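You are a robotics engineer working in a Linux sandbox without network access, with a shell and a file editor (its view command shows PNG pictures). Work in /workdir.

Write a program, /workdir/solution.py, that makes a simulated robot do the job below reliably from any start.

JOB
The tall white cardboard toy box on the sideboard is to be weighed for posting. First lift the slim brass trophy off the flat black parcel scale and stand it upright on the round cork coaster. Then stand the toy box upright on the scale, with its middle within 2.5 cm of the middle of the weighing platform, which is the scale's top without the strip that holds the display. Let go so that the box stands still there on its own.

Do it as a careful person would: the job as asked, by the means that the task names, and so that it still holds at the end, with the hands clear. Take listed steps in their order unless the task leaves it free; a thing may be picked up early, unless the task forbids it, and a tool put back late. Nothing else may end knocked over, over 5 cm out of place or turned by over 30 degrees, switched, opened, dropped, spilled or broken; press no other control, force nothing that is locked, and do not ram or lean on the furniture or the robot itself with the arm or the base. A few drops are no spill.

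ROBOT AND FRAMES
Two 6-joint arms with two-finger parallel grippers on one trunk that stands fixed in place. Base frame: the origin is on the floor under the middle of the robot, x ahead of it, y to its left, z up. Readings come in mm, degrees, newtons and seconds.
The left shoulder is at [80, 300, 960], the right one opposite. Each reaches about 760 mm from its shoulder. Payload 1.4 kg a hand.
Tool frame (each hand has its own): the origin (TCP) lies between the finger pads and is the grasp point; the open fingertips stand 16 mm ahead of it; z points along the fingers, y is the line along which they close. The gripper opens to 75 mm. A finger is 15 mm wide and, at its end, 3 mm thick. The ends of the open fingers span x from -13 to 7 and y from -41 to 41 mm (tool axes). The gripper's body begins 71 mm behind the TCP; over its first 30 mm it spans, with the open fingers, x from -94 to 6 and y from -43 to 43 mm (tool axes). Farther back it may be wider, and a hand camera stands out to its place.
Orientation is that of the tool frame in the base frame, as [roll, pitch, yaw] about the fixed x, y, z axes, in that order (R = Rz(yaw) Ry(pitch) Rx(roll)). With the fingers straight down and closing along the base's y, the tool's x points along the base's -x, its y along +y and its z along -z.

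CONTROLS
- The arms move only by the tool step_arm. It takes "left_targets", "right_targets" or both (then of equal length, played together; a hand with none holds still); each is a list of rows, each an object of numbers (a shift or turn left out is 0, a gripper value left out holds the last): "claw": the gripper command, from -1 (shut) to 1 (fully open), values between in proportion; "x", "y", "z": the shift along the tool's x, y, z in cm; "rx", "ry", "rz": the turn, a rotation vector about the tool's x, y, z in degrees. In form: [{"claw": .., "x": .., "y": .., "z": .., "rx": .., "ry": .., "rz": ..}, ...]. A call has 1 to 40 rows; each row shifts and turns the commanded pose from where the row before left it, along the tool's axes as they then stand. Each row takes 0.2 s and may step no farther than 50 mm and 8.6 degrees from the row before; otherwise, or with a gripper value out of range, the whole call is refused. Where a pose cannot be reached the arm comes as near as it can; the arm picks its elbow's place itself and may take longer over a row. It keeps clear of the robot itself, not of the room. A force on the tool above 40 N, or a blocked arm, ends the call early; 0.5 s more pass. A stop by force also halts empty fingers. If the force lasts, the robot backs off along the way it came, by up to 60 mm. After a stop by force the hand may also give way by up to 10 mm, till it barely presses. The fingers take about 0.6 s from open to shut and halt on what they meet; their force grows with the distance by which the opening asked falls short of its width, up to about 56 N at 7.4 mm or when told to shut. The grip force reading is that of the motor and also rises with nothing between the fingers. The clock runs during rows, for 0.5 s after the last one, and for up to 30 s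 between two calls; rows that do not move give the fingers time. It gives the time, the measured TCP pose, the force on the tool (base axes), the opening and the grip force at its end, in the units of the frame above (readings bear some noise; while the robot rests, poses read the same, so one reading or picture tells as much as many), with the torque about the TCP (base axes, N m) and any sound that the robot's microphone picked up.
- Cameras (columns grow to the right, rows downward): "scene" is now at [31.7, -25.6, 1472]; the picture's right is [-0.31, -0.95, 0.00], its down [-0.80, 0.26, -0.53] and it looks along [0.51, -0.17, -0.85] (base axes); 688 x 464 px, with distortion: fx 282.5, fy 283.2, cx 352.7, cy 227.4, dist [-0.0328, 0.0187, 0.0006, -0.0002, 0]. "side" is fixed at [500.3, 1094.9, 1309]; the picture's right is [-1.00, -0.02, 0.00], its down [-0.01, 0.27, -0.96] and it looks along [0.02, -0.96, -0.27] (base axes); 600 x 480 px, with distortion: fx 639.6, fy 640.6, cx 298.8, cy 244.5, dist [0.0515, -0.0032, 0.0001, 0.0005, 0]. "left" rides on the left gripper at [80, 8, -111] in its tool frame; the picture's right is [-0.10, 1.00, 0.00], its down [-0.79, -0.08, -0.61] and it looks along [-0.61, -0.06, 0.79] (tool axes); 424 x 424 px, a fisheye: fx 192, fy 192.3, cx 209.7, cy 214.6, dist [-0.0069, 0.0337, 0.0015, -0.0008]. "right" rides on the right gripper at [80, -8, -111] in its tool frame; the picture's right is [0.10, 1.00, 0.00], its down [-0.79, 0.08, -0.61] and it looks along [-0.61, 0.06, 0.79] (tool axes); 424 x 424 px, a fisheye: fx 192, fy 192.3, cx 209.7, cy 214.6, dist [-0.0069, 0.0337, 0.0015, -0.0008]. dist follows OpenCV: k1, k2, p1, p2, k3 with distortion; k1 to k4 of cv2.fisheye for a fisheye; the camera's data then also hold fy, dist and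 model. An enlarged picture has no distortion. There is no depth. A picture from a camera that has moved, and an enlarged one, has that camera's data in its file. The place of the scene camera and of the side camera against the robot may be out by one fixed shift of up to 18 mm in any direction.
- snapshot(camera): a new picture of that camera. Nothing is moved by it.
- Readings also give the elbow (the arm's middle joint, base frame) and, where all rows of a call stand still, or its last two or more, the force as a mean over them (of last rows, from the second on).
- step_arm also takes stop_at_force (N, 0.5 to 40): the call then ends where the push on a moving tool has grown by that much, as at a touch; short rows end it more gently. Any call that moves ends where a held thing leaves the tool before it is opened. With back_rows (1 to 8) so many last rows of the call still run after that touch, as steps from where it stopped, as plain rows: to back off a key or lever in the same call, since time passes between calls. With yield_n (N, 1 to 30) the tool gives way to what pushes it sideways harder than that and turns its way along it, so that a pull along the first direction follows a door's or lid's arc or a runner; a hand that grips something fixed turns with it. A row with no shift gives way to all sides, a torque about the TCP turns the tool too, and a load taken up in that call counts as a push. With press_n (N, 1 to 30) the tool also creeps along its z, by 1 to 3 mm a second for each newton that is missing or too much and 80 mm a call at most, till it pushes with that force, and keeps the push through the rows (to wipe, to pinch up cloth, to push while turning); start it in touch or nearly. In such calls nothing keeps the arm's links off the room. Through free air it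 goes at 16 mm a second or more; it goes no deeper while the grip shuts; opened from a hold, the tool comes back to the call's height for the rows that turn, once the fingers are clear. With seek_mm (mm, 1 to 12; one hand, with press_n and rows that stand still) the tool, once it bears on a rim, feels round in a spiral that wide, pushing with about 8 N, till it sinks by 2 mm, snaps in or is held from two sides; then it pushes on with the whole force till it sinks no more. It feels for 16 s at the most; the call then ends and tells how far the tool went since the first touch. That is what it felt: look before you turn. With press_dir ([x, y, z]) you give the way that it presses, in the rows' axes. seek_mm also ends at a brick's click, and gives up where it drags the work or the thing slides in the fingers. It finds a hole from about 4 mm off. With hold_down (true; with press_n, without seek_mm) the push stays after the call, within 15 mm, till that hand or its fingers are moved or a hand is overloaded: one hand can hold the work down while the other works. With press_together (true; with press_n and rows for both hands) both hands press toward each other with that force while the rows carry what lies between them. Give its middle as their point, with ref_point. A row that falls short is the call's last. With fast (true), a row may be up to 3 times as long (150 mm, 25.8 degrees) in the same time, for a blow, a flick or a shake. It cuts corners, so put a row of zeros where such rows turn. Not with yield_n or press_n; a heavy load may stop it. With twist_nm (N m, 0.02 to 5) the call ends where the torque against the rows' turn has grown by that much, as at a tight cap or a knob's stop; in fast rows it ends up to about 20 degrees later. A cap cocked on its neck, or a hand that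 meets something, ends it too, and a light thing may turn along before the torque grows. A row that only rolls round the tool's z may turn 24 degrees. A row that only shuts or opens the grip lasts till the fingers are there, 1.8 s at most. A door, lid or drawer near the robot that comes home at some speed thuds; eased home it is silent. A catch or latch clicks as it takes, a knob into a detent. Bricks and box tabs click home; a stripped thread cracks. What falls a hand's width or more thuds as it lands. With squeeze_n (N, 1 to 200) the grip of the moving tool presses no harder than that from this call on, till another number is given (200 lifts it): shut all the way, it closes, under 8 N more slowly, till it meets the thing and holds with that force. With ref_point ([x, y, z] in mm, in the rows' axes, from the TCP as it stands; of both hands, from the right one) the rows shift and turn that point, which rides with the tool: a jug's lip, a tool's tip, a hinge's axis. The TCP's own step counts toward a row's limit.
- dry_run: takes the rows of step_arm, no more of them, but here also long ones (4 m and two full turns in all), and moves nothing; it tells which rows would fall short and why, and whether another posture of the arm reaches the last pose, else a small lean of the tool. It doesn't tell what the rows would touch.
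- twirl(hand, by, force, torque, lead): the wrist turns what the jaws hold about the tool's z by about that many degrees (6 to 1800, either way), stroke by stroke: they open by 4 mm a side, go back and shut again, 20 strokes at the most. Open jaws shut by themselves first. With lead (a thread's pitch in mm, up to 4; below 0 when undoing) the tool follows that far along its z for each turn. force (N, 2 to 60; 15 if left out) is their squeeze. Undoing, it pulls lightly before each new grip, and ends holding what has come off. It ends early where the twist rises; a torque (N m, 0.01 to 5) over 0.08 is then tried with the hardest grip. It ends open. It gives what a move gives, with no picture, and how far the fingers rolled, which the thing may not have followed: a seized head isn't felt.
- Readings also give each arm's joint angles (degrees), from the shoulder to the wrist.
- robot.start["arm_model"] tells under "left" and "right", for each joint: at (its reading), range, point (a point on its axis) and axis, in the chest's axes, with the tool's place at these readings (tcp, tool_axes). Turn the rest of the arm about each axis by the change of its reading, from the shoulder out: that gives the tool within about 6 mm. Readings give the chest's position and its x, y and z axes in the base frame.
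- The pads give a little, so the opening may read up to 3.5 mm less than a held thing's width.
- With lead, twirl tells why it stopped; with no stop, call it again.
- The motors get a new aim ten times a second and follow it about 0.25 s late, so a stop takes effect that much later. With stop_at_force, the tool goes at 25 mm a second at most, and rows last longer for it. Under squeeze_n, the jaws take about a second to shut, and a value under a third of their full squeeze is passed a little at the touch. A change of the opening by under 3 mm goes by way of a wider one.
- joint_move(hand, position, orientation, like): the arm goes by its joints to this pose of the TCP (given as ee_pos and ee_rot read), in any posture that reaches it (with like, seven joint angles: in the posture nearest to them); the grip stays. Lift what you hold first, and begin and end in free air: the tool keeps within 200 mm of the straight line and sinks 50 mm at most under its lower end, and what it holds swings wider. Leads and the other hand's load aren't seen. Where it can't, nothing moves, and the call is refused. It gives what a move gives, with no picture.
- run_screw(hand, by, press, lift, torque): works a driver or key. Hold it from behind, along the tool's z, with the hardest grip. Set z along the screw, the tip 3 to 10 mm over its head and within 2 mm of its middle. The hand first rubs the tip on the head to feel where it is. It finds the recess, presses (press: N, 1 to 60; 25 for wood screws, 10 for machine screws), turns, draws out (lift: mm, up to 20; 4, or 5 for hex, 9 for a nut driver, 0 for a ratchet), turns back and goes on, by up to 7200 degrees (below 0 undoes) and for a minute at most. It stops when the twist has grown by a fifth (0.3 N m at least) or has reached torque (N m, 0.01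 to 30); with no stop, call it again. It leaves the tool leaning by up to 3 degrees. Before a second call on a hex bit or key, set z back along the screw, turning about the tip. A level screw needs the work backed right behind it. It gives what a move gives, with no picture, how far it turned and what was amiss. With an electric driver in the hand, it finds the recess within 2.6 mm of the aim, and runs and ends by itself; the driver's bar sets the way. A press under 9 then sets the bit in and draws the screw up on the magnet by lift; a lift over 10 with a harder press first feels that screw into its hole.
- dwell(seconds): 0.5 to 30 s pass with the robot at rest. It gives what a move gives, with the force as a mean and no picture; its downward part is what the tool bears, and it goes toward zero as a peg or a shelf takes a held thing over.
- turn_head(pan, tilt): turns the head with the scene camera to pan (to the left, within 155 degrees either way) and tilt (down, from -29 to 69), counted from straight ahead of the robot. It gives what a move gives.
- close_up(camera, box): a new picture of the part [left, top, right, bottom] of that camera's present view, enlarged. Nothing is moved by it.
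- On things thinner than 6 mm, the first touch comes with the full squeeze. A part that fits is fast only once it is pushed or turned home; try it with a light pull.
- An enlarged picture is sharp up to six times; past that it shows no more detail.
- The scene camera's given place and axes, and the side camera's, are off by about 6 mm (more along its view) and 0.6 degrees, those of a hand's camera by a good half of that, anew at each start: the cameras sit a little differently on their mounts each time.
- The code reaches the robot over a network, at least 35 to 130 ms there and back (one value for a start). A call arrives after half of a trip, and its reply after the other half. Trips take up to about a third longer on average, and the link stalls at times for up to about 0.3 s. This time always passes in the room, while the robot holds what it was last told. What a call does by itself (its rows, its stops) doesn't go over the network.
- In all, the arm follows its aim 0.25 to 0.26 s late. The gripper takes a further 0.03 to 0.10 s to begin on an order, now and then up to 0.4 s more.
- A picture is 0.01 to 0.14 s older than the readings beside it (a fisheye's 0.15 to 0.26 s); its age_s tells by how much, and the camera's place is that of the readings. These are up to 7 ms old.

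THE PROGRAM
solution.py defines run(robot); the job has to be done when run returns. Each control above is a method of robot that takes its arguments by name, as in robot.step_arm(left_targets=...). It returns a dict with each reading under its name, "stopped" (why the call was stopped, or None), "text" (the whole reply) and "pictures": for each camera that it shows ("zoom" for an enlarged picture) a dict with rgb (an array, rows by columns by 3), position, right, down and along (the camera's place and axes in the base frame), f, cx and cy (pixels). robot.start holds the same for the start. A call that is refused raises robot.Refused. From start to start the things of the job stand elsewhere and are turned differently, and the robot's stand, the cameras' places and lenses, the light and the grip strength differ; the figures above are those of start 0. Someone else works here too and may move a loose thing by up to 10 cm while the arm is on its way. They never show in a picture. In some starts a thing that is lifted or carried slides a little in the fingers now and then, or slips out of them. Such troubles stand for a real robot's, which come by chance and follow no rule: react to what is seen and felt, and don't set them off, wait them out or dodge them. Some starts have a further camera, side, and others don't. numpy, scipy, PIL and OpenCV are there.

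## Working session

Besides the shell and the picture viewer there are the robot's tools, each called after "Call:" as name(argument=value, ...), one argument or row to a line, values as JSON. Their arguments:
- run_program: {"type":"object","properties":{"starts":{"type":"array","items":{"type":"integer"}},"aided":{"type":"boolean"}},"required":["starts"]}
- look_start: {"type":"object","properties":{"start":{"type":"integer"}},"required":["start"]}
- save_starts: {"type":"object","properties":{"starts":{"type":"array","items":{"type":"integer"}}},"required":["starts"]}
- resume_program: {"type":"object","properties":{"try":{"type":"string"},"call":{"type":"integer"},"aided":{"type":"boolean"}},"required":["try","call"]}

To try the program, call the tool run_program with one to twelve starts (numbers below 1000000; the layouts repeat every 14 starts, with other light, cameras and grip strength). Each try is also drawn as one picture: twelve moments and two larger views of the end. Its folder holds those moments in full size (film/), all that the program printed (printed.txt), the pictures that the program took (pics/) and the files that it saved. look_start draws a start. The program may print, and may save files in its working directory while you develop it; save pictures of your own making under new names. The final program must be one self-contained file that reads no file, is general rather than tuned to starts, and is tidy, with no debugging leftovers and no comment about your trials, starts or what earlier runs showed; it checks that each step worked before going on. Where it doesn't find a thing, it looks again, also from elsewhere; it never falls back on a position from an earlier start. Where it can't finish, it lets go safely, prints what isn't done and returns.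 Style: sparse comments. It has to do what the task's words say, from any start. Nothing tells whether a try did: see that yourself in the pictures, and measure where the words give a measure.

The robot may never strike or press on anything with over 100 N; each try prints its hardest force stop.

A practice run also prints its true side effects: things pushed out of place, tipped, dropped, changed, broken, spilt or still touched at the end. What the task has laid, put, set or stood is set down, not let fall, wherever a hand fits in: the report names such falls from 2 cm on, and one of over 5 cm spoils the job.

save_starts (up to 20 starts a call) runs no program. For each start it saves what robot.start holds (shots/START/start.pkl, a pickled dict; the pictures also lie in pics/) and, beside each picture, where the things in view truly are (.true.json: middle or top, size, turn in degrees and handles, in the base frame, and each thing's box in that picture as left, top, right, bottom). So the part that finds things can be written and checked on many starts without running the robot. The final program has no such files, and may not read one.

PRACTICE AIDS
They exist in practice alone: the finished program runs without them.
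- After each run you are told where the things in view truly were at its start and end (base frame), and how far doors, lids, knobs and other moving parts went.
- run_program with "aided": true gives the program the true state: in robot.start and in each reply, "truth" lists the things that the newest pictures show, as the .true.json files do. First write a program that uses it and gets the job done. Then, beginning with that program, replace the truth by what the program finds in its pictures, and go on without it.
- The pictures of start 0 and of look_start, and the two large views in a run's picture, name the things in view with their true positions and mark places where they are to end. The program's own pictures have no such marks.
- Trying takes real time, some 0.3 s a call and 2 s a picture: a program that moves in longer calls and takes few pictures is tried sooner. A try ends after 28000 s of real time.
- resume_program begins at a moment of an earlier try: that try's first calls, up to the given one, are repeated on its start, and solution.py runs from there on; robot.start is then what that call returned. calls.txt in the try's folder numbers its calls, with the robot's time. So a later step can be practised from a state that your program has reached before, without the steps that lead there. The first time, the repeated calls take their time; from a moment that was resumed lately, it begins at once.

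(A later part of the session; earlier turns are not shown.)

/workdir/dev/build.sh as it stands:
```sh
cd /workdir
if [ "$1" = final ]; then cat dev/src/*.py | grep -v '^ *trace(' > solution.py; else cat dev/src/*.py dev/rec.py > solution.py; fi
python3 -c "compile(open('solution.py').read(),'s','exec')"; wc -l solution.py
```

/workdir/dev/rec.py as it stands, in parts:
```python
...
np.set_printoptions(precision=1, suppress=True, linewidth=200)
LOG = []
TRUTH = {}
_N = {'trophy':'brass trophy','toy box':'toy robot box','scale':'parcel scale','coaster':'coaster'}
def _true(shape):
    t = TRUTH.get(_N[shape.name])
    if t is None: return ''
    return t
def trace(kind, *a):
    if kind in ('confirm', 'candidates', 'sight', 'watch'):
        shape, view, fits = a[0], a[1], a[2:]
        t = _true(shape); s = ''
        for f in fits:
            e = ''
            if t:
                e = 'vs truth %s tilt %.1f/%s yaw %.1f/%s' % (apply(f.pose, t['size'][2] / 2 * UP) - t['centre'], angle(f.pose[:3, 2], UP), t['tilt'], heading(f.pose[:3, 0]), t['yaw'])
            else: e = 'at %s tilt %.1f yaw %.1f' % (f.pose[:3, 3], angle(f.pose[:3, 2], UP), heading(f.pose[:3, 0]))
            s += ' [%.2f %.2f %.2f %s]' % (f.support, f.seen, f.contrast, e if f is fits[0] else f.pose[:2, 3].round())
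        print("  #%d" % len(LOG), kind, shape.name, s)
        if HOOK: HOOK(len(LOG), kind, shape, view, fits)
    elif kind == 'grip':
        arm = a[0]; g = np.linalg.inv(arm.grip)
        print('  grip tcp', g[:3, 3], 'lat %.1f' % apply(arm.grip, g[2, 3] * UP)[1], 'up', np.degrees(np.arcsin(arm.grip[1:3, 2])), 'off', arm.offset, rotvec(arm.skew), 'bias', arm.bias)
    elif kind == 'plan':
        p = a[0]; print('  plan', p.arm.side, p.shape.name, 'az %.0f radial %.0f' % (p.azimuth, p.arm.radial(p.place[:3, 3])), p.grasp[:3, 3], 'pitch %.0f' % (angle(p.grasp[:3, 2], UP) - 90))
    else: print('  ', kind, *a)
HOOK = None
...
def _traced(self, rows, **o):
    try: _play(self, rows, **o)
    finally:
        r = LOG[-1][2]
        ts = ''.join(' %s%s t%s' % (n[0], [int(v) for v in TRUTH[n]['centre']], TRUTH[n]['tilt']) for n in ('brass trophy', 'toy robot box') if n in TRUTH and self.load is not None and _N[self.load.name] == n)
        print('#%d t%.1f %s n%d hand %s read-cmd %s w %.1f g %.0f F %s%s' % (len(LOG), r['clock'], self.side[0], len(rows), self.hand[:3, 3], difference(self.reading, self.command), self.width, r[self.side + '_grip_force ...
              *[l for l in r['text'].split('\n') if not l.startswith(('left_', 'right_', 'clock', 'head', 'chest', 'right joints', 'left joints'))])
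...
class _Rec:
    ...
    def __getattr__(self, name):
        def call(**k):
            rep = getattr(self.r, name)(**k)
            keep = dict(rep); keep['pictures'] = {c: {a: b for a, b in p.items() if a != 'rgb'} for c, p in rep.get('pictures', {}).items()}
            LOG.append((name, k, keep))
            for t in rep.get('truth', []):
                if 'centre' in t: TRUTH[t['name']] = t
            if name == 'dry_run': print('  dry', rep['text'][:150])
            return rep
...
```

```bash
cd /workdir; cut -c1-230 runs/006_start0/printed.txt; ls runs/006_start0 runs/006_start0/film
```

```text
#1 t3.4 r n14 hand [ 342.3 -341.  1002.5] read-cmd [ 0.1 -1.3  2.5 -0.1  0.4  0.1] w 75.0 g 0 F [0.9, 1.3, 2.6]
#2 t6.7 l n14 hand [ 341.7  339.6 1002.4] read-cmd [-0.5 -0.1  2.4  0.3  0.4 -0.1] w 75.0 g 0 F [1.1, -0.6, 1.8]
  #6 candidates coaster  [0.96 1.00 0.80 vs truth [-0.2  9.8 -4.6] tilt 0.0/0 yaw -157.9/113.0] [0.95 1.00 0.80 [541. 128.]] [0.95 1.00 0.80 [535. 126.]] [0.94 1.00 0.80 [543. 128.]]
  #7 confirm coaster  [0.94 1.00 0.80 vs truth [ 0.4  9.6 -6.6] tilt 0.0/0 yaw -164.0/113.0]
  #8 candidates scale  [0.55 1.00 0.69 vs truth [-1.9  8.3 -6.9] tilt 0.0/0 yaw -0.5/-90.0] [0.42 1.00 0.48 [574. -72.]] [0.49 1.00 0.02 [832. 251.]] [0.23 1.00 0.80 [ 767. -385.]]
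  #9 confirm scale  [0.68 1.00 0.76 vs truth [-1.3  9.3 -4.5] tilt 1.0/0 yaw 0.3/-90.0]
  #10 candidates trophy  [0.55 1.00 0.80 vs truth [ 10.3   8.7 -14. ] tilt 0.0/0 yaw -178.7/-90.0] [0.26 1.00 0.80 [644. -70.]] [0.15 1.00 0.45 [420. 284.]] [0.18 1.00 0.16 [527. 106.]]
  #11 confirm trophy  [0.66 1.00 0.80 vs truth [ 2.4  8.7 -6.8] tilt 0.1/0 yaw 174.5/-90.0]
  #12 candidates toy box  [0.79 1.00 0.25 vs truth [-1.5  9.2 -4.2] tilt 0.0/0 yaw -0.1/0.0] [0.79 1.00 0.25 [ 618. -251.]] [0.73 1.00 0.25 [ 618. -251.]] [0.72 1.00 0.25 [ 618. -251.]]
  #13 confirm toy box  [0.82 1.00 0.25 vs truth [-2.   9.  -3.5] tilt 0.1/0 yaw -0.1/0.0]
off by 226.92535003181732 184.16681237126483
  dry every row is in reach
  plan right trophy az 16 radial 21 [ 653.1  -70.6 1001.4] pitch 20
#15 t24.9 r n14 hand [ 525.  -107.8  999.3] read-cmd [-3.2 -1.  -2.1 -0.4  0.7  0.3] w 75.0 g 0 F [-3.6, -1.8, -0.2]
  #16 sight trophy  [0.66 1.00 0.80 vs truth [  7.    0.7 -19.3] tilt 5.0/0 yaw -161.9/-90.0]
#17 t26.3 r n2 hand [ 526.4 -106.5 1003.1] read-cmd [-1.8  0.3  1.7 -0.3 -0.4 -0.1] w 75.0 g 0 F [-2.4, -0.5, 0.2]
  #18 sight trophy  [0.68 1.00 0.80 vs truth [ 3.   6.8 -7.3] tilt 0.3/0 yaw -162.3/-90.0]
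#19 t27.9 r n4 hand [ 568.9  -93.1 1006. ] read-cmd [-2.5  1.2  4.6 -0.2 -0.5 -0.1] w 75.0 g 0 F [-5.1, -0.4, -1.5]
#20 t28.8 r n2 hand [570.4 -95.4 999.6] read-cmd [-3.1 -0.1  1.9 -0.5 -0.3 -0.3] w 75.0 g 0 F [-1.6, -0.6, 0.0]
  #21 sight trophy  [0.70 1.00 0.80 vs truth [ 0.9 11.1 -5.5] tilt 0.2/0 yaw -161.7/-90.0]
#22 t29.9 r n2 hand [572.1 -96.5 999.4] read-cmd [-1.4 -1.2  1.7 -0.1 -0.3 -0.3] w 75.0 g 0 F [-4.4, -1.3, -1.5]
#23 t30.9 r n2 hand [ 571.6  -95.1 1000.3] read-cmd [-1.4 -1.6  1.1 -0.1 -0.2 -0.1] w 75.0 g 0 F [-1.5, -0.5, 0.1]
#24 t32.4 r n5 hand [ 612.6  -80.7 1003.5] read-cmd [-1.7  0.9  4.3  0.2 -0.7 -0.1] w 75.0 g 0 F [-6.7, -2.4, -1.7]
  #25 sight trophy  [0.70 1.00 0.80 vs truth [ 0.3 10.7 -6.2] tilt 0.3/0 yaw -161.7/-90.0]
#26 t34.1 r n5 hand [ 652.7  -70.9 1002. ] read-cmd [-2.   0.2  4.5  0.3 -0.8 -0.1] w 75.0 g 0 F [-6.1, -3.1, -1.1]
  #27 sight trophy  [0.69 0.89 0.80 vs truth [ 0.8 10.7 -6. ] tilt 0.4/0 yaw -160.4/-90.0]
#28 t35.2 r n2 hand [ 653.7  -71.5 1002.7] read-cmd [-1.  -0.4  5.2  0.4 -0.7  0. ] w 75.0 g 0 F [-5.4, -1.8, -0.7]
#29 t37.4 r n3 hand [ 653.6  -70.9 1003. ] read-cmd [-1.1  0.2  5.5  0.4 -0.8  0.1] w 40.0 g 34 F [-4.9, -1.6, 0.0]
  #30 sight trophy  [0.69 0.78 0.80 vs truth [ 1.9  9.8 -6.4] tilt 0.2/0 yaw -160.1/-90.0]
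  grip tcp [ -3.6  -0.8 157.4] lat 0.6 up [  0.  -19.7] off [-5.8  7.   4.3] [ 1.7 -3.1 -4.4] bias [ 1.7 -0.5 -3.8 -0.1  0.6  0.1]
#31 t38.7 r n3 hand [ 651.9  -71.5 1003.7] read-cmd [-3.6  0.1 -5.2 -0.2  0.8 -0. ] w 40.0 g 34 F [-5.8, -2.4, -1.8] b[647, -81, 950] t0
#32 t39.8 r n2 hand [ 651.9  -71.5 1004. ] read-cmd [ -5.1  -0.3 -12.1  -0.5   1.9   0. ] w 40.0 g 34 F [-0.6, -0.1, -1.3] b[647, -81, 950] t0
#33 t40.8 r n2 hand [ 651.8  -71.5 1004.2] read-cmd [ -6.8  -0.7 -18.9  -0.8   3.    0.1] w 40.0 g 34 F [-1.7, -1.0, -1.6] b[647, -81, 950] t0
#34 t41.7 r n2 hand [ 651.9  -72.1 1004. ] read-cmd [ -8.3  -1.7 -25.9  -1.2   4.1   0.2] w 40.0 g 34 F [-3.3, -0.4, -2.6] b[647, -81, 949] t0
  #35 sight trophy  [0.69 0.80 0.80 vs truth [ 2.1  8.4 -4.7] tilt 0.5/0 yaw -159.8/-90.0]
  grip tcp [ -2.4  -0.3 156.8] lat 0.6 up [  0.2 -20.7] off [-5.8  7.   4.3] [ 1.7 -3.1 -4.4] bias [ 7.9  1.5 24.2  1.1 -3.8 -0.2]
#36 t43.0 r n3 hand [ 648.4  -73.3 1005.7] read-cmd [-12.2  -3.4 -38.6  -2.1   6.3   0.3] w 40.0 g 34 F [-7.6, -3.0, -4.4] b[642, -83, 951] t2
#37 t44.2 r n3 hand [ 651.2  -72.4 1010.7] read-cmd [-12.7  -4.1 -45.1  -2.6   7.    0.1] w 40.0 g 34 F [-2.8, -1.1, -3.4] b[646, -83, 955] t1
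#38 t45.2 r n2 hand [ 652.8  -71.7 1015. ] read-cmd [-12.3  -4.3 -48.3  -2.9   7.6   0.1] w 40.0 g 34 F [-3.5, -1.1, -5.4] b[648, -82, 960] t0
#39 t46.2 r n2 hand [ 653.6  -71.3 1017.3] read-cmd [-11.4  -4.1 -50.1  -3.1   7.7   0.1] w 40.0 g 34 F [0.2, -0.6, -3.7] b[649, -81, 962] t0
  #40 sight trophy  [0.72 0.80 0.80 vs truth [ 2.   9.4 -4.8] tilt 0.2/0 yaw -160.0/-90.0]
  grip tcp [ -2.8  -0.5 157.1] lat 0.6 up [  0.1 -21.2] off [-5.8  7.   4.3] [ 1.7 -3.1 -4.4] bias [12.3  4.2 47.3  2.8 -7.4 -0.1]
  #41 watch trophy  [0.64 0.67 0.80 vs truth [-1.3  8.7 -4.5] tilt 0.7/0 yaw 174.5/-90.0]
  #42 confirm coaster  [0.94 1.00 0.80 vs truth [ 0.2  9.6 -6.6] tilt 0.1/0 yaw -164.1/113.0]
#43 t48.9 r n8 hand [ 620.2   -6.9 1017.6] read-cmd [ -8.1  -6.3 -50.1  -3.1   6.8  -0.5] w 40.0 g 34 F [-3.9, -1.6, -6.2] b[621, -18, 961] t0
#44 t49.8 r n2 hand [ 617.8   -4.9 1017.1] read-cmd [ -7.2  -5.9 -52.9  -3.4   6.7  -0.4] w 40.0 g 33 F [-0.6, -0.3, -4.6] b[618, -16, 961] t1
  #45 sight trophy  [0.68 0.79 0.80 vs truth [-3.1  9.9 -3.9] tilt 0.4/1 yaw -151.5/-82.0]
  grip tcp [ -3.   -0.6 157. ] lat 0.6 up [  0.1 -21.1] off [-9.6  6.4  4.6] [ 1.7 -3.6 -4.6] bias [ 9.   5.8 49.6  3.  -6.9  0.4]
  #46 watch trophy  [0.61 0.61 0.00 vs truth [-1.7  9.  -3.9] tilt 0.5/1 yaw -178.9/-82.0]
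  #47 confirm coaster  [0.94 1.00 0.80 vs truth [ 0.2  9.7 -6.6] tilt 0.1/0 yaw -164.1/113.0]
#48 t52.5 r n8 hand [ 580.5   59.7 1024.8] read-cmd [ -7.5  -8.  -45.2  -4.    6.2  -0.9] w 40.0 g 34 F [-4.2, -3.3, -6.2] b[581, 49, 968] t1
#49 t53.4 r n2 hand [ 579.    61.7 1024.8] read-cmd [ -7.9  -7.7 -41.6  -4.4   5.8  -0.4] w 40.0 g 33 F [-2.2, -1.6, -4.2] b[579, 52, 968] t1
  #50 sight trophy  [0.59 0.79 0.80 vs truth [-2.   8.1 -2.9] tilt 0.7/1 yaw -142.6/-73.0]
  grip tcp [ -2.4  -0.4 156.7] lat 0.5 up [  0.  -20.9] off [-8.3  5.6  4.6] [ 1.8 -3.7 -4.8] bias [ 7.8  7.6 46.   3.8 -6.3  0.7]
  #51 watch trophy  [0.64 0.55 0.00 vs truth [-0.5  8.9 -4.5] tilt 0.9/1 yaw -171.5/-73.0]
  #52 confirm coaster  [0.92 1.00 0.79 vs truth [-0.2  9.5 -6.2] tilt 0.1/0 yaw -164.1/113.0]
#53 t56.0 r n8 hand [ 542.8  127.3 1027.3] read-cmd [ -6.4  -8.1 -38.8  -4.2   5.2  -0.7] w 40.0 g 34 F [-6.3, -5.0, -6.7] b[543, 117, 972] t1
#54 t57.0 r n2 hand [ 541.9  127.5 1026. ] read-cmd [ -6.1  -8.3 -34.3  -4.3   4.5  -0.5] w 40.0 g 34 F [2.0, 0.4, -1.9] b[542, 117, 970] t1
#55 t57.9 r n2 hand [ 541.   128.1 1023. ] read-cmd [ -6.6  -7.9 -32.6  -4.    4.6  -0.1] w 40.0 g 33 F [-0.2, -0.4, -2.8] b[540, 119, 967] t0
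  #56 sight trophy  [0.61 0.79 0.80 vs truth [-1.   7.8 -3.8] tilt 0.2/0 yaw -134.2/-64.0]
  grip tcp [ -2.6  -0.6 156.9] lat 0.4 up [  0.1 -21. ] off [-6.6  6.6  3. ] [ 1.8 -3.4 -4.9] bias [ 6.2  8.2 35.5  4.2 -4.7  0.5]
  #57 watch trophy  [0.67 0.47 0.00 vs truth [-0.9  9.8 -4.1] tilt 0.2/0 yaw -164.2/-64.0]
  #58 confirm coaster  [0.69 1.00 0.68 vs truth [ 0.1  9.6 -6.5] tilt 0.1/0 yaw -164.1/113.0]
#59 t60.0 r n5 hand [539.3 128.8 999.8] read-cmd [ -8.3  -7.6 -35.9  -4.8   5.1  -0.2] w 40.0 g 34 F [1.7, 1.4, -1.9] b[537, 117, 944] t1
  #60 sight trophy  [0.56 0.79 0.80 vs truth [-0.2  9.7 -4. ] tilt 0.6/1 yaw -134.3/-64.0]
  grip tcp [ -2.5  -0.7 156.9] lat 0.2 up [  0.1 -21.1] off [-6.3  9.   2.7] [ 1.9 -3.  -5. ] bias [ 6.2  8.2 35.5  4.2 -4.7  0.5]
  #61 watch trophy  [0.64 0.46 0.00 vs truth [ 0.2  9.6 -4.7] tilt 0.8/1 yaw -163.6/-64.0]
#62 t61.3 r n2 hand [539.1 128.8 996.8] read-cmd [ -8.4  -7.6 -37.   -5.    5.2  -0.2] w 40.0 g 33 F [1.8, 1.5, -1.9] b[537, 116, 942] t1
  #63 sight trophy  [0.57 0.79 0.80 vs truth [-0.6 10.6 -5. ] tilt 0.9/1 yaw -134.4/-64.0]
  grip tcp [ -2.6  -0.6 156.9] lat 0.4 up [  0.1 -21.2] off [-5.8  9.   2.1] [ 1.9 -2.9 -5.1] bias [ 6.2  8.2 35.5  4.2 -4.7  0.5]
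#64 t62.8 r n4 hand [539.9 129.5 992.3] read-cmd [ -7.7  -6.8 -30.4  -4.3   4.4  -0.1] w 40.0 g 33 F [2.0, 1.6, -0.4] b[538, 117, 937] t0
#65 t65.8 r n12 hand [541.9 128.3 990.4] read-cmd [-1.2  0.7  7.   0.2 -0.8  0.1] w 40.0 g 34 F [-3.2, -2.0, 0.3] b[539, 118, 937] t0
#66 t66.9 r n3 hand [541.9 128.3 990.2] read-cmd [-1.2  0.7 11.8  0.2 -0.9  0.1] w 40.0 g 34 F [-1.3, 0.0, 2.8] b[539, 118, 937] t0
#67 t68.3 r n3 hand [542.  128.5 989.7] read-cmd [-1.1  0.9 11.3  0.2 -0.8  0.1] w 50.1 g 0 F [-1.5, -0.7, 1.9] b[539, 118, 937] t0
#68 t69.6 r n3 hand [542.1 128.4 989.2] read-cmd [-1.   0.8 10.8  0.2 -0.8  0.2] w 75.0 g 0 F [-1.5, -0.3, 2.0] b[539, 118, 937] t0
#69 t72.2 r n10 hand [446.   41.4 981.8] read-cmd [-1.5  0.9 -3.6 -0.7  0.6 -0.3] w 75.0 g 0 F [3.6, 2.2, 0.3]
#70 t76.1 r n17 hand [ 340.8 -337.   989.8] read-cmd [-3.1  3.2 -6.4  0.2  0.8  0.2] w 75.0 g 0 F [-2.0, 2.1, -1.6]
  #71 confirm coaster  [0.79 1.00 0.61 vs truth [ 0.2  9.8 -6.5] tilt 0.1/0 yaw -164.1/113.0]
  #72 confirm scale  [0.71 1.00 0.71 vs truth [-1.5  9.3 -4.4] tilt 1.0/0 yaw 0.3/-90.0]
  #73 confirm trophy  [0.05 1.00 0.00 vs truth [ 123.6 -201.9    7. ] tilt 0.0/0 yaw 174.5/-64.0]
  #74 candidates trophy  [0.57 1.00 0.80 vs truth [-2.1  9.5 -2.5] tilt 0.0/0 yaw -157.9/-64.0] [0.24 1.00 0.80 [513. 124.]] [0.24 1.00 0.23 [687. 167.]] [0.14 1.00 0.48 [421. 276.]]
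  #75 confirm trophy  [0.59 1.00 0.80 vs truth [-1.8  9.2 -3.7] tilt 0.2/0 yaw -163.9/-64.0]
  #76 confirm toy box  [0.80 1.00 0.25 vs truth [-1.8  9.  -3.8] tilt 0.1/0 yaw -0.2/0.0]
off by 0.974487832384761 184.0398825501831
  dry every row is in reach
  plan right toy box az -0 radial 5 [ 599.3 -252.9  997.4] pitch 15
#78 t79.7 r n9 hand [ 466.4 -253.5  990.4] read-cmd [-4.6 -0.5 -3.1 -0.5  1.1  0.3] w 75.0 g 0 F [-4.0, -1.7, -0.7]
  #79 sight toy box  [0.83 1.00 0.25 vs truth [  5.1   4.8 -10.5] tilt 1.7/0 yaw -1.0/0.0]
#80 t81.0 r n2 hand [ 469.3 -254.4  995. ] read-cmd [-1.7 -1.4  1.5 -0.1 -0.1  0.1] w 75.0 g 0 F [-2.5, -1.4, -1.6]
  #81 sight toy box  [0.80 1.00 0.25 vs truth [ 2.5  7.4 -8. ] tilt 0.2/0 yaw -0.2/0.0]
#82 t82.5 r n4 hand [ 510.4 -252.9  991.1] read-cmd [-5.6  0.3 -2.5 -0.   0.9 -0.1] w 75.0 g 0 F [-4.1, 0.2, -0.2]
#83 t83.5 r n2 hand [ 514.7 -252.9  998.4] read-cmd [-4.5  0.1 -0.2  0.   0.4 -0.2] w 75.0 g 0 F [-2.9, 0.5, 0.6]
  #84 sight toy box  [0.81 1.00 0.19 vs truth [ 2.   6.9 -8.7] tilt 0.1/0 yaw -0.3/0.0]
#85 t84.6 r n2 hand [ 515.9 -252.9  999.5] read-cmd [-3.2  0.1  0.9 -0.   0.3 -0.1] w 75.0 g 0 F [-1.6, 0.0, 0.6]
#86 t85.6 r n2 hand [ 516.  -252.7  999.8] read-cmd [-1.8  0.1  2.9  0.   0.   0. ] w 75.0 g 0 F [-1.5, 0.2, 0.7]
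#87 t86.5 r n2 hand [ 515.6 -251.7  998.8] read-cmd [-0.8  1.   3.8  0.  -0.2  0.3] w 75.0 g 0 F [-2.8, -1.0, 1.6]
#88 t87.5 r n2 hand [ 515.4 -252.9  998.3] read-cmd [ 0.1  0.6  4.5 -0.  -0.5 -0. ] w 75.0 g 0 F [1.4, -0.7, 1.4]
#89 t89.0 r n5 hand [ 554.9 -253.7  995.1] read-cmd [-3.4 -0.1  1.3  0.1 -0.3 -0.2] w 75.0 g 0 F [-5.2, 0.3, 0.1]
  #90 sight toy box  [0.86 0.78 0.08 vs truth [ 2.   8.7 -8.3] tilt 0.2/0 yaw -0.5/0.0]
#91 t90.7 r n5 hand [ 601.4 -252.1  999.5] read-cmd [-0.9  0.8  3.9  0.3 -0.5 -0.2] w 75.0 g 0 F [-6.5, 0.2, -1.3]
#92 t91.7 r n2 hand [ 601.2 -252.   999.6] read-cmd [ 0.6  1.6  5.7  0.5 -0.7 -0.2] w 75.0 g 0 F [-1.3, 1.0, 0.4]
#93 t92.7 r n2 hand [ 600.3 -252.6  998. ] read-cmd [ 1.1  1.6  6.   0.3 -0.9  0. ] w 75.0 g 0 F [0.1, 0.5, 0.4]
  #94 sight toy box  [0.89 0.28 -0.22 vs truth [ 1.   9.1 -7.6] tilt 0.4/0 yaw -0.4/0.0]
#95 t93.9 r n2 hand [ 600.6 -253.8  997.9] read-cmd [ 1.5  0.5  5.8  0.  -0.5 -0. ] w 75.0 g 0 F [1.5, -0.8, 0.9]
#96 t96.7 r n3 hand [ 599.8 -254.4  995.8] read-cmd [ 0.7 -0.1  3.7  0.  -0.3 -0. ] w 51.7 g 14 F [0.0, 0.3, 0.6]
  #97 sight toy box  [0.91 0.30 -0.15 vs truth [ 2.   7.8 -7.6] tilt 0.4/0 yaw -0.2/0.0]
  grip tcp [-22.9  -2.1 168.6] lat 2.0 up [ -0.7 -15.7] off [-8.4  3.4  3.4] [ 0.1 -3.6 -4.7] bias [-0.2 -1.4 -5.3 -0.5  0.6  0.2]
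#98 t98.0 r n3 hand [ 599.8 -255.1  997.4] read-cmd [ 0.6  1.3 -3.3  0.3 -0.  -0.2] w 51.6 g 14 F [-1.1, -0.2, -3.0] t[620, -260, 959] t1
#99 t98.9 r n2 hand [ 598.9 -255.3  998. ] read-cmd [ 0.1  1.  -9.5  0.2  0.8 -0.2] w 51.6 g 14 F [0.1, 0.1, -2.5] t[619, -261, 959] t1
#100 t99.9 r n2 hand [ 597.8 -255.6  998.8] read-cmd [ -1.4   0.5 -15.1   0.    1.8  -0.2] w 51.6 g 14 F [1.1, 1.5, -3.4] t[618, -261, 960] t1
#101 t100.8 r n2 hand [ 596.4 -255.6  999.3] read-cmd [ -4.1   0.1 -20.3  -0.1   2.9  -0.3] w 51.6 g 15 F [0.9, 0.6, -3.2] t[616, -261, 960] t2
  #102 sight toy box  [0.92 0.30 -0.13 vs truth [ 2.2  7.2 -6.8] tilt 1.1/2 yaw -0.2/0.0]
  grip tcp [-22.7  -1.9 168.7] lat 1.8 up [ -0.7 -16. ] off [-8.4  3.4  3.4] [ 0.1 -3.6 -4.7] bias [ 3.5 -0.2 18.9  0.1 -2.6  0.2]
#103 t102.5 r n5 hand [ 597.6 -254.3 1022.8] read-cmd [ -5.5   0.8 -28.2  -0.3   4.1  -0.1] w 51.6 g 14 F [-3.9, -0.5, -6.0] t[617, -261, 983] t2
#104 t103.5 r n2 hand [ 599.5 -255.3 1028.7] read-cmd [ -5.2   0.2 -29.7  -0.3   4.7  -0.1] w 51.6 g 14 F [0.0, -0.3, -4.6] t[619, -261, 989] t2
  #105 sight toy box  [0.93 0.30 -0.13 vs truth [ 2.4  7.5 -6.3] tilt 0.7/2 yaw -0.1/0.0]
  grip tcp [-22.5  -1.8 168.7] lat 1.8 up [ -0.8 -16.1] off [-8.4  3.4  3.4] [ 0.1 -3.6 -4.7] bias [ 5.1 -0.7 26.4  0.2 -3.8  0.2]
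  #106 watch toy box  [0.82 0.47 0.25 vs truth [-1.6  9.2 -3.7] tilt 1.6/2 yaw -0.4/0.0]
  #107 confirm scale  [0.67 1.00 0.72 vs truth [-3.   9.1 -2.7] tilt 0.9/0 yaw 0.4/-90.0]
#108 t105.7 r n6 hand [ 606.4 -201.2 1039.8] read-cmd [ -7.8  -3.7 -18.6  -0.4   3.7  -0.6] w 51.6 g 14 F [-9.0, -1.2, -3.9] t[631, -209, 998] t0
#109 t106.6 r n2 hand [ 609.5 -197.8 1036.4] read-cmd [ -6.8  -3.7 -15.8  -0.4   3.4  -0.5] w 51.6 g 14 F [-1.5, -1.4, -1.1] t[634, -205, 995] t0
  #110 sight toy box  [0.90 0.30 0.00 vs truth [-1.7 11.9 -4.2] tilt 0.2/0 yaw 7.0/7.0]
  grip tcp [-23.3  -2.1 168.6] lat 2.0 up [ -0.6 -15.7] off [-11.7   5.5   6.3] [ 0.5 -2.8 -4.9] bias [ 7.2  2.8 20.2  0.3 -3.7  0.5]
  #111 watch toy box  [0.82 0.51 0.25 vs truth [-2.9  9.7 -2. ] tilt 0.3/0 yaw 6.7/7.0]
  #112 confirm scale  [0.73 1.00 0.72 vs truth [-6.   8.3  0.7] tilt 0.6/0 yaw -0.1/-90.0]
#113 t108.9 r n6 hand [ 618.1 -140.5 1033.8] read-cmd [ -6.9  -3.2 -18.3  -0.8   3.5  -0.4] w 51.6 g 14 F [-2.9, -0.5, -1.1] t[645, -143, 990] t1
  #114 sight toy box  [0.95 0.30 0.06 vs truth [-4.7  9.9 -1.8] tilt 0.5/1 yaw 14.2/14.0]
  grip tcp [-23.4  -2.1 168.5] lat 2.0 up [ -0.6 -15.5] off [-13.    3.5   8.5] [ 0.9 -2.8 -4.9] bias [ 7.2  2.8 20.2  0.3 -3.7  0.5]
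  #115 watch toy box  [0.87 0.57 0.25 vs truth [-4.5  9.8 -1.4] tilt 0.8/1 yaw 14.0/14.0]
  #116 confirm scale  [0.64 0.94 0.80 vs truth [-5.5  8.5  0.1] tilt 0.6/0 yaw -0.1/-90.0]
#117 t111.1 r n6 hand [ 629.1  -83.3 1035.1] read-cmd [ -5.7  -3.5 -16.8  -0.9   3.   -0.4] w 51.6 g 14 F [-6.1, -1.7, -2.7] t[656, -83, 991] t1
  #118 sight toy box  [0.99 0.30 0.02 vs truth [-5.6  9.8 -1.1] tilt 1.0/1 yaw 21.3/22.0]
  grip tcp [-23.2  -2.3 168.5] lat 2.2 up [ -0.5 -15.4] off [-13.    3.7   8.7] [ 1.1 -3.  -5.1] bias [ 7.2  2.8 20.2  0.3 -3.7  0.5]
  #119 watch toy box  [0.88 0.58 0.25 vs truth [-4.9 10.  -1.1] tilt 1.1/1 yaw 21.4/22.0]
  #120 confirm scale  [0.70 0.87 0.79 vs truth [-6.2  8.4  0.7] tilt 0.5/0 yaw -0.2/-90.0]
#121 t112.7 r n3 hand [ 629.7  -82.6 1032.2] read-cmd [ -5.2  -2.6 -11.8  -1.1   2.9  -0.3] w 51.6 g 14 F [-3.0, -2.3, 0.0] t[656, -83, 988] t1
#122 t113.9 r n3 hand [ 628.5  -83.5 1025.6] read-cmd [ -4.9  -3.4 -11.7  -1.2   2.8  -0. ] w 51.6 g 14 F [4.5, 1.4, 1.5] t[654, -81, 981] t0
  #123 sight toy box  [0.99 0.30 0.02 vs truth [-4.7  7.8 -0.8] tilt 0.4/0 yaw 21.5/22.0]
  grip tcp [-23.1  -2.3 168.4] lat 2.2 up [ -0.4 -15.4] off [-12.4   4.1   8.8] [ 1.  -3.1 -5.3] bias [ 5.6  2.7 13.5  1.  -3.   0.4]
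  #124 watch toy box  [0.87 0.58 0.25 vs truth [-4.9  9.7 -1.1] tilt 0.4/0 yaw 21.7/22.0]
#125 t115.3 r n2 hand [ 627.5  -82.  1022.4] read-cmd [ -5.8  -1.9 -12.9  -1.4   3.    0.1] w 51.6 g 14 F [0.6, 0.9, 0.4] t[653, -81, 979] t0
  #126 sight toy box  [0.99 0.30 0.02 vs truth [-4.8  9.3 -2.1] tilt 0.4/0 yaw 21.6/22.0]
  grip tcp [-23.1  -2.3 168.4] lat 2.2 up [ -0.4 -15.3] off [-12.7   5.9   8.5] [ 0.8 -3.1 -5.4] bias [ 5.6  2.7 13.5  1.  -3.   0.4]
#127 t116.8 r n4 hand [ 628.4  -81.5 1019.3] read-cmd [-4.9 -1.4 -5.  -0.9  2.   0.1] w 51.6 g 14 F [1.2, 0.4, 2.4] t[653, -81, 976] t1
#128 t118.8 r n7 hand [ 628.8  -82.3 1018.3] read-cmd [ 1.3  1.9 12.8  0.7 -1.8  0.1] w 51.6 g 14 F [-1.3, -1.4, 1.7] t[654, -81, 976] t0
#129 t120.1 r n3 hand [ 628.7  -82.3 1018.1] read-cmd [ 1.2  1.9 12.6  0.7 -1.8  0. ] w 61.8 g 0 F [-0.6, 0.3, 0.5] t[654, -82, 976] t0
#130 t121.5 r n3 hand [ 628.4  -82.7 1017.1] read-cmd [ 0.9  1.5 11.6  0.6 -1.5  0. ] w 74.8 g 0 F [-1.5, -1.2, 1.7] t[654, -82, 976] t0
#131 t124.0 r n10 hand [ 507.5 -128.7 1009.2] read-cmd [ 0.3  2.8 -2.6 -0.2  1.2 -0.4] w 74.8 g 0 F [3.6, 2.0, -0.1]
#132 t127.2 r n13 hand [ 339.3 -339.3  992.1] read-cmd [-2.7  1.7 -2.6  0.   0.8 -0.1] w 74.8 g 0 F [-1.6, 0.4, -0.4]
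  #133 confirm coaster  [0.76 1.00 0.63 vs truth [ 0.3  9.8 -6.8] tilt 0.1/0 yaw -164.1/113.0]
  #134 confirm scale  [0.54 1.00 0.76 vs truth [-5.6  8.9  0. ] tilt 0.5/0 yaw 0.3/-90.0]
  #135 confirm trophy  [0.61 1.00 0.80 vs truth [-0.7  9.4 -4.9] tilt 0.3/0 yaw -164.0/-64.0]
  #136 confirm toy box  [0.06 1.00 0.08 vs truth [ -37.6 -183.5  -26.3] tilt 0.0/0 yaw -0.2/22.0]
  #137 candidates toy box  [0.81 1.00 0.25 vs truth [-2.7 10.  -2.7] tilt 0.0/0 yaw 21.7/22.0] [0.80 1.00 0.25 [652. -72.]] [0.77 1.00 0.25 [651. -72.]] [0.76 1.00 0.25 [652. -72.]]
  #138 confirm toy box  [0.80 1.00 0.25 vs truth [-4.2  9.6 -1.8] tilt 0.2/0 yaw 21.6/22.0]
off by 0.7656834353783347 8.09482076313385
cpu 23
runs/006_start0:
calls.txt
film
film.png
log.pkl
pics
printed.txt
solution.py

runs/006_start0/film:
00_0s.png
01_9s.png
02_25s.png
03_35s.png
04_46s.png
05_58s.png
06_72s.png
07_83s.png
08_97s.png
09_109s.png
10_121s.png
11_131s.png
```

View /workdir/runs/006_start0/film.png

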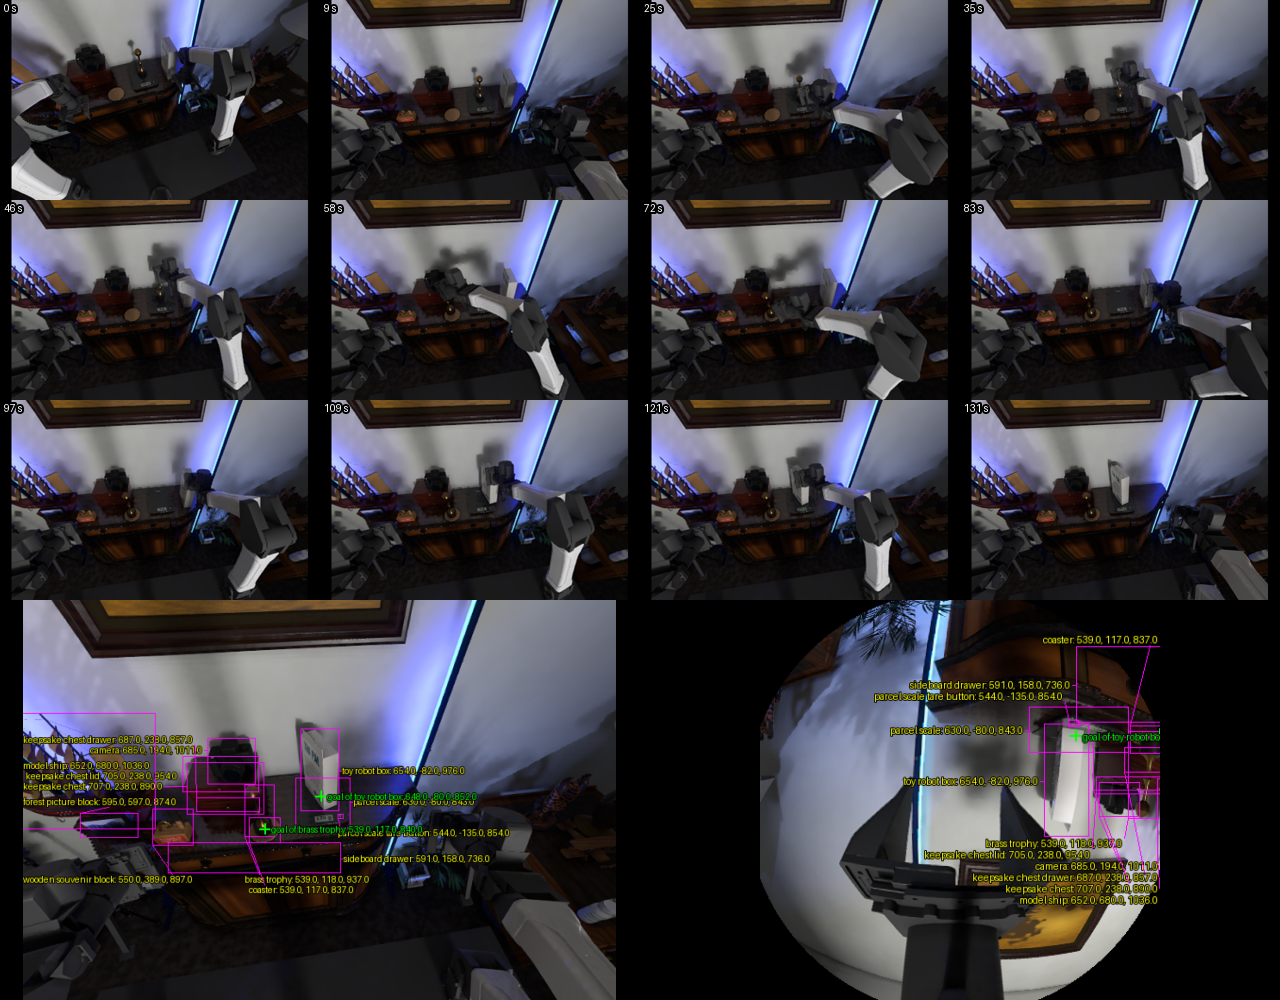

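```bash
cd /workdir; python3 - <<'E'
s=open('dev/rec.py').read()
s=s.replace("LOG = []\n","""LOG = []
import builtins
_OUT = open('log.txt', 'w')
def say(*a): builtins.print(*a, file=_OUT, flush=True)
def print(*a):
    say('>>', *a); builtins.print('#%d' % len(LOG), *a)
""")
s=s.replace('print("  #%d" % len(LOG), kind','say("  #%d" % len(LOG), kind').replace("print('  grip tcp'","say('  grip tcp'").replace("p = a[0]; print(","p = a[0]; say(").replace("else: print('  ', kind","else: say('  ', kind").replace("print('#%d t%.1f","say('#%d t%.1f").replace("print('  dry'","say('  dry'")
open('dev/rec.py','w').write(s)
E
sh dev/build.sh
```

```text
946 solution.py
```

Call:
run_program(
  starts=[1,2,3,4],
  aided=true,
)

```text
start 1: the program ran to its end; ended at 194 s after 185 calls; force stops 0; side effects: none; picture: runs/007_start1/film.png
truly, at the start (base frame, mm): brass trophy middle [598.0, -80.0, 949.0], turned -90.0 degrees; coaster top [472.0, 136.0, 840.0], turned -16.0 degrees; toy robot box middle [570.0, -260.0, 958.0], turned 0.0 degrees; parcel scale pan top [598.0, -80.0, 852.0], turned -90.0 degrees; wooden souvenir block middle [500.0, 389.0, 897.0], turned -90.0 degrees; coaster middle [472.0, 136.0, 837.0], turned -16.0 degrees; keepsake chest drawer middle [637.0, 238.0, 857.0], slid to 0.0 (shut 0.0, open 90.0); parcel scale tare button middle [494.0, -135.0, 854.0], slid to -0.0 (shut 0.0, open 2.0); sideboard drawer middle [541.0, 158.0, 736.0], slid to 0.0 (shut 0.0, open 195.0); keepsake chest middle [657.0, 238.0, 890.0], turned -90.0 degrees; keepsake chest lid middle [655.0, 238.0, 954.0], turned to -0.0 degrees (shut 0.0, open 92.0); camera middle [635.0, 194.0, 1011.0], turned -90.0 degrees; forest picture block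 middle [545.0, 597.0, 874.0], turned -90.0 degrees; parcel scale middle [580.0, -80.0, 843.0], turned -90.0 degrees; model ship middle [602.0, 680.0, 1036.0], turned -90.0 degrees; right light bar button middle [672.0, -493.0, 956.0], slid to -0.0 (shut 0.0, open 3.0)
truly, at the end (base frame, mm): brass trophy middle [473.0, 138.0, 937.0], turned -62.0 degrees; coaster top [472.0, 136.0, 840.0], turned -16.0 degrees; toy robot box middle [602.0, -81.0, 976.0], turned 23.0 degrees; parcel scale pan top [598.0, -80.0, 852.0], turned -90.0 degrees; wooden souvenir block middle [500.0, 389.0, 897.0], turned -90.0 degrees; parcel scale tare button middle [494.0, -135.0, 854.0], slid to -0.0 (shut 0.0, open 2.0); coaster middle [472.0, 136.0, 837.0], turned -16.0 degrees; keepsake chest lid middle [655.0, 238.0, 954.0], turned to -0.0 degrees (shut 0.0, open 92.0); camera middle [635.0, 194.0, 1011.0], turned -90.0 degrees; keepsake chest drawer middle [637.0, 238.0, 857.0], slid to 0.0 (shut 0.0, open 90.0); forest picture block middle [545.0, 597.0, 874.0], turned -90.0 degrees; right light bar button middle [672.0, -493.0, 956.0], slid to -0.0 (shut 0.0, open 3.0); keepsake chest middle [657.0, 238.0, 890.0], turned -90.0 degrees; parcel scale middle [580.0, -80.0, 843.0], turned -90.0 degrees; sideboard drawer middle [541.0, 158.0, 736.0], slid to 0.0 (shut 0.0, open 195.0); model ship middle [602.0, 680.0, 1036.0], turned -90.0 degrees
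truly, parts that move: keepsake chest drawer slides from 0 (shut) to 90 (open) mm: 0 at the start, 0 to 0 on the way, 0 at the end; parcel scale tare button slides from 0 (shut) to 2 (open) mm: -0 at the start, -0 to -0 on the way, -0 at the end; sideboard drawer slides from 0 (shut) to 195 (open) mm: 0 at the start, 0 to 0 on the way, 0 at the end; keepsake chest lid turns from 0 (shut) to 92 (open) degrees: -0 at the start, -0 to -0 on the way, -0 at the end; right light bar button slides from 0 (shut) to 3 (open) mm: -0 at the start, -0 to -0 on the way, -0 at the end
#13 off by 251.93398506607045 182.89256526046805
#77 off by 3.255175136059222 184.05402738854002
#117 the toy box is not where the right hand expects it
#123 off by 3.138346411798646 138.0786158727682
#185 off by 3.134735539567052 6.811346570099741
#185 cpu 30

start 2: the program ran to its end; ended at 131 s after 135 calls; force stops 0; side effects: none; picture: runs/007_start2/film.png
truly, at the start (base frame, mm): brass trophy middle [598.0, -80.0, 949.0], turned -90.0 degrees; coaster top [505.0, 138.0, 840.0], turned 95.0 degrees; toy robot box middle [570.0, -260.0, 958.0], turned 0.0 degrees; parcel scale pan top [598.0, -80.0, 852.0], turned -90.0 degrees; wooden souvenir block middle [500.0, 389.0, 897.0], turned -90.0 degrees; coaster middle [505.0, 138.0, 837.0], turned 95.0 degrees; keepsake chest drawer middle [637.0, 238.0, 857.0], slid to 0.0 (shut 0.0, open 90.0); sideboard drawer middle [541.0, 158.0, 736.0], slid to 0.0 (shut 0.0, open 195.0); parcel scale tare button middle [494.0, -135.0, 854.0], slid to -0.0 (shut 0.0, open 2.0); keepsake chest middle [657.0, 238.0, 890.0], turned -90.0 degrees; keepsake chest lid middle [655.0, 238.0, 954.0], turned to -0.0 degrees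 (shut 0.0, open 92.0); camera middle [635.0, 194.0, 1011.0], turned -90.0 degrees; forest picture block middle [545.0, 597.0, 874.0], turned -90.0 degrees; parcel scale middle [580.0, -80.0, 843.0], turned -90.0 degrees; model ship middle [602.0, 680.0, 1036.0], turned -90.0 degrees; right light bar button middle [672.0, -493.0, 956.0], slid to -0.0 (shut 0.0, open 3.0)
truly, at the end (base frame, mm): brass trophy middle [507.0, 140.0, 937.0], turned -67.0 degrees; coaster top [505.0, 138.0, 840.0], turned 95.0 degrees; toy robot box middle [603.0, -79.0, 976.0], turned 21.0 degrees; parcel scale pan top [598.0, -80.0, 852.0], turned -90.0 degrees; wooden souvenir block middle [500.0, 389.0, 897.0], turned -90.0 degrees; parcel scale tare button middle [494.0, -135.0, 854.0], slid to -0.0 (shut 0.0, open 2.0); coaster middle [505.0, 138.0, 837.0], turned 95.0 degrees; keepsake chest lid middle [655.0, 238.0, 954.0], turned to -0.0 degrees (shut 0.0, open 92.0); camera middle [635.0, 194.0, 1011.0], turned -90.0 degrees; keepsake chest drawer middle [637.0, 238.0, 857.0], slid to 0.0 (shut 0.0, open 90.0); forest picture block middle [545.0, 597.0, 874.0], turned -90.0 degrees; keepsake chest middle [657.0, 238.0, 890.0], turned -90.0 degrees; parcel scale middle [580.0, -80.0, 843.0], turned -90.0 degrees; right light bar button middle [672.0, -493.0, 956.0], slid to -0.0 (shut 0.0, open 3.0); sideboard drawer middle [541.0, 158.0, 736.0], slid to 0.0 (shut 0.0, open 195.0); model ship middle [602.0, 680.0, 1036.0], turned -90.0 degrees
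truly, parts that move: keepsake chest drawer slides from 0 (shut) to 90 (open) mm: 0 at the start, 0 to 0 on the way, 0 at the end; sideboard drawer slides from 0 (shut) to 195 (open) mm: 0 at the start, 0 to 0 on the way, 0 at the end; parcel scale tare button slides from 0 (shut) to 2 (open) mm: -0 at the start, -0 to -0 on the way, -0 at the end; keepsake chest lid turns from 0 (shut) to 92 (open) degrees: -0 at the start, -0 to -0 on the way, -0 at the end; right light bar button slides from 0 (shut) to 3 (open) mm: -0 at the start, -0 to -0 on the way, -0 at the end
#13 off by 237.86814508319068 183.3851376223963
#73 off by 4.089586486323552 183.28022582613298
#135 off by 4.0178705883404575 6.824279153851671
#135 cpu 25

start 3: the program ran to its end; ended at 134 s after 139 calls; force stops 0; side effects: none; picture: runs/007_start3/film.png
truly, at the start (base frame, mm): brass trophy middle [598.0, -130.0, 949.0], turned -90.0 degrees; coaster top [477.0, 70.0, 840.0], turned -71.0 degrees; toy robot box middle [570.0, -310.0, 958.0], turned 0.0 degrees; parcel scale pan top [598.0, -130.0, 852.0], turned -90.0 degrees; wooden souvenir block middle [500.0, 339.0, 897.0], turned -90.0 degrees; parcel scale tare button middle [494.0, -185.0, 854.0], slid to -0.0 (shut 0.0, open 2.0); coaster middle [477.0, 70.0, 837.0], turned -71.0 degrees; keepsake chest drawer middle [637.0, 188.0, 857.0], slid to 0.0 (shut 0.0, open 90.0); sideboard drawer middle [541.0, 108.0, 736.0], slid to 0.0 (shut 0.0, open 195.0); keepsake chest middle [657.0, 188.0, 890.0], turned -90.0 degrees; keepsake chest lid middle [655.0, 188.0, 954.0], turned to -0.0 degrees (shut 0.0, open 92.0); forest picture block middle [545.0, 547.0, 874.0], turned -90.0 degrees; camera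 middle [635.0, 144.0, 1011.0], turned -90.0 degrees; parcel scale middle [580.0, -130.0, 843.0], turned -90.0 degrees; model ship middle [602.0, 630.0, 1036.0], turned -90.0 degrees; right light bar button middle [672.0, -543.0, 956.0], slid to -0.0 (shut 0.0, open 3.0)
truly, at the end (base frame, mm): brass trophy middle [479.0, 72.0, 937.0], turned -66.0 degrees; coaster top [477.0, 70.0, 840.0], turned -71.0 degrees; toy robot box middle [605.0, -129.0, 976.0], turned 17.0 degrees; parcel scale pan top [598.0, -130.0, 852.0], turned -90.0 degrees; wooden souvenir block middle [500.0, 339.0, 897.0], turned -90.0 degrees; parcel scale tare button middle [494.0, -185.0, 854.0], slid to -0.0 (shut 0.0, open 2.0); forest picture block middle [545.0, 547.0, 874.0], turned -90.0 degrees; coaster middle [477.0, 70.0, 837.0], turned -71.0 degrees; keepsake chest lid middle [655.0, 188.0, 954.0], turned to -0.0 degrees (shut 0.0, open 92.0); keepsake chest drawer middle [637.0, 188.0, 857.0], slid to 0.0 (shut 0.0, open 90.0); model ship middle [602.0, 630.0, 1036.0], turned -90.0 degrees; camera middle [635.0, 144.0, 1011.0], turned -90.0 degrees; keepsake chest middle [657.0, 188.0, 890.0], turned -90.0 degrees; parcel scale middle [580.0, -130.0, 843.0], turned -90.0 degrees; sideboard drawer middle [541.0, 108.0, 736.0], slid to 0.0 (shut 0.0, open 195.0)
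truly, parts that move: parcel scale tare button slides from 0 (shut) to 2 (open) mm: -0 at the start, -0 to -0 on the way, -0 at the end; keepsake chest drawer slides from 0 (shut) to 90 (open) mm: 0 at the start, 0 to 0 on the way, 0 at the end; sideboard drawer slides from 0 (shut) to 195 (open) mm: 0 at the start, 0 to 0 on the way, 0 at the end; keepsake chest lid turns from 0 (shut) to 92 (open) degrees: -0 at the start, -0 to -0 on the way, -0 at the end; right light bar button slides from 0 (shut) to 3 (open) mm: -0 at the start, -0 to -0 on the way, -0 at the end
#13 off by 235.6619144816906 183.31502692364626
#76 off by 3.3467280985655607 183.25473246429266
#139 off by 3.088093988555519 9.058061059000279
#139 cpu 25

start 4: the program ran to its end; ended at 128 s after 134 calls; force stops 0; side effects: none; picture: runs/007_start4/film.png
truly, at the start (base frame, mm): brass trophy middle [598.0, -130.0, 949.0], turned -90.0 degrees; coaster top [493.0, 61.0, 840.0], turned -109.0 degrees; toy robot box middle [570.0, -310.0, 958.0], turned 0.0 degrees; parcel scale pan top [598.0, -130.0, 852.0], turned -90.0 degrees; wooden souvenir block middle [500.0, 339.0, 897.0], turned -90.0 degrees; parcel scale tare button middle [494.0, -185.0, 854.0], slid to -0.0 (shut 0.0, open 2.0); coaster middle [493.0, 61.0, 837.0], turned -109.0 degrees; keepsake chest drawer middle [637.0, 188.0, 857.0], slid to 0.0 (shut 0.0, open 90.0); sideboard drawer middle [541.0, 108.0, 736.0], slid to 0.0 (shut 0.0, open 195.0); keepsake chest middle [657.0, 188.0, 890.0], turned -90.0 degrees; keepsake chest lid middle [655.0, 188.0, 954.0], turned to -0.0 degrees (shut 0.0, open 92.0); forest picture block middle [545.0, 547.0, 874.0], turned -90.0 degrees; camera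 middle [635.0, 144.0, 1011.0], turned -90.0 degrees; parcel scale middle [580.0, -130.0, 843.0], turned -90.0 degrees; model ship middle [602.0, 630.0, 1036.0], turned -90.0 degrees; right light bar button middle [672.0, -543.0, 956.0], slid to -0.0 (shut 0.0, open 3.0)
truly, at the end (base frame, mm): brass trophy middle [494.0, 64.0, 937.0], turned -68.0 degrees; coaster top [493.0, 61.0, 840.0], turned -110.0 degrees; toy robot box middle [602.0, -133.0, 976.0], turned 18.0 degrees; parcel scale pan top [598.0, -130.0, 852.0], turned -90.0 degrees; wooden souvenir block middle [500.0, 339.0, 897.0], turned -90.0 degrees; parcel scale tare button middle [494.0, -185.0, 854.0], slid to -0.0 (shut 0.0, open 2.0); forest picture block middle [545.0, 547.0, 874.0], turned -90.0 degrees; parcel scale middle [580.0, -130.0, 843.0], turned -90.0 degrees; keepsake chest lid middle [655.0, 188.0, 954.0], turned to -0.0 degrees (shut 0.0, open 92.0); coaster middle [493.0, 61.0, 837.0], turned -110.0 degrees; model ship middle [602.0, 630.0, 1036.0], turned -90.0 degrees; keepsake chest drawer middle [637.0, 188.0, 857.0], slid to 0.0 (shut 0.0, open 90.0); camera middle [635.0, 144.0, 1011.0], turned -90.0 degrees; keepsake chest middle [657.0, 188.0, 890.0], turned -90.0 degrees; right light bar button middle [672.0, -543.0, 956.0], slid to -0.0 (shut 0.0, open 3.0); sideboard drawer middle [541.0, 108.0, 736.0], slid to 0.0 (shut 0.0, open 195.0)
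truly, parts that move: parcel scale tare button slides from 0 (shut) to 2 (open) mm: -0 at the start, -0 to -0 on the way, -0 at the end; keepsake chest drawer slides from 0 (shut) to 90 (open) mm: 0 at the start, 0 to 0 on the way, 0 at the end; sideboard drawer slides from 0 (shut) to 195 (open) mm: 0 at the start, 0 to 0 on the way, 0 at the end; keepsake chest lid turns from 0 (shut) to 92 (open) degrees: -0 at the start, -0 to -0 on the way, -0 at the end; right light bar button slides from 0 (shut) to 3 (open) mm: -0 at the start, -0 to -0 on the way, -0 at the end
#13 off by 219.20843140401396 182.58586012623653
#73 off by 3.337146997832594 182.6090532567718
#134 off by 3.2461813275646167 6.370999063253419
#134 cpu 25
```

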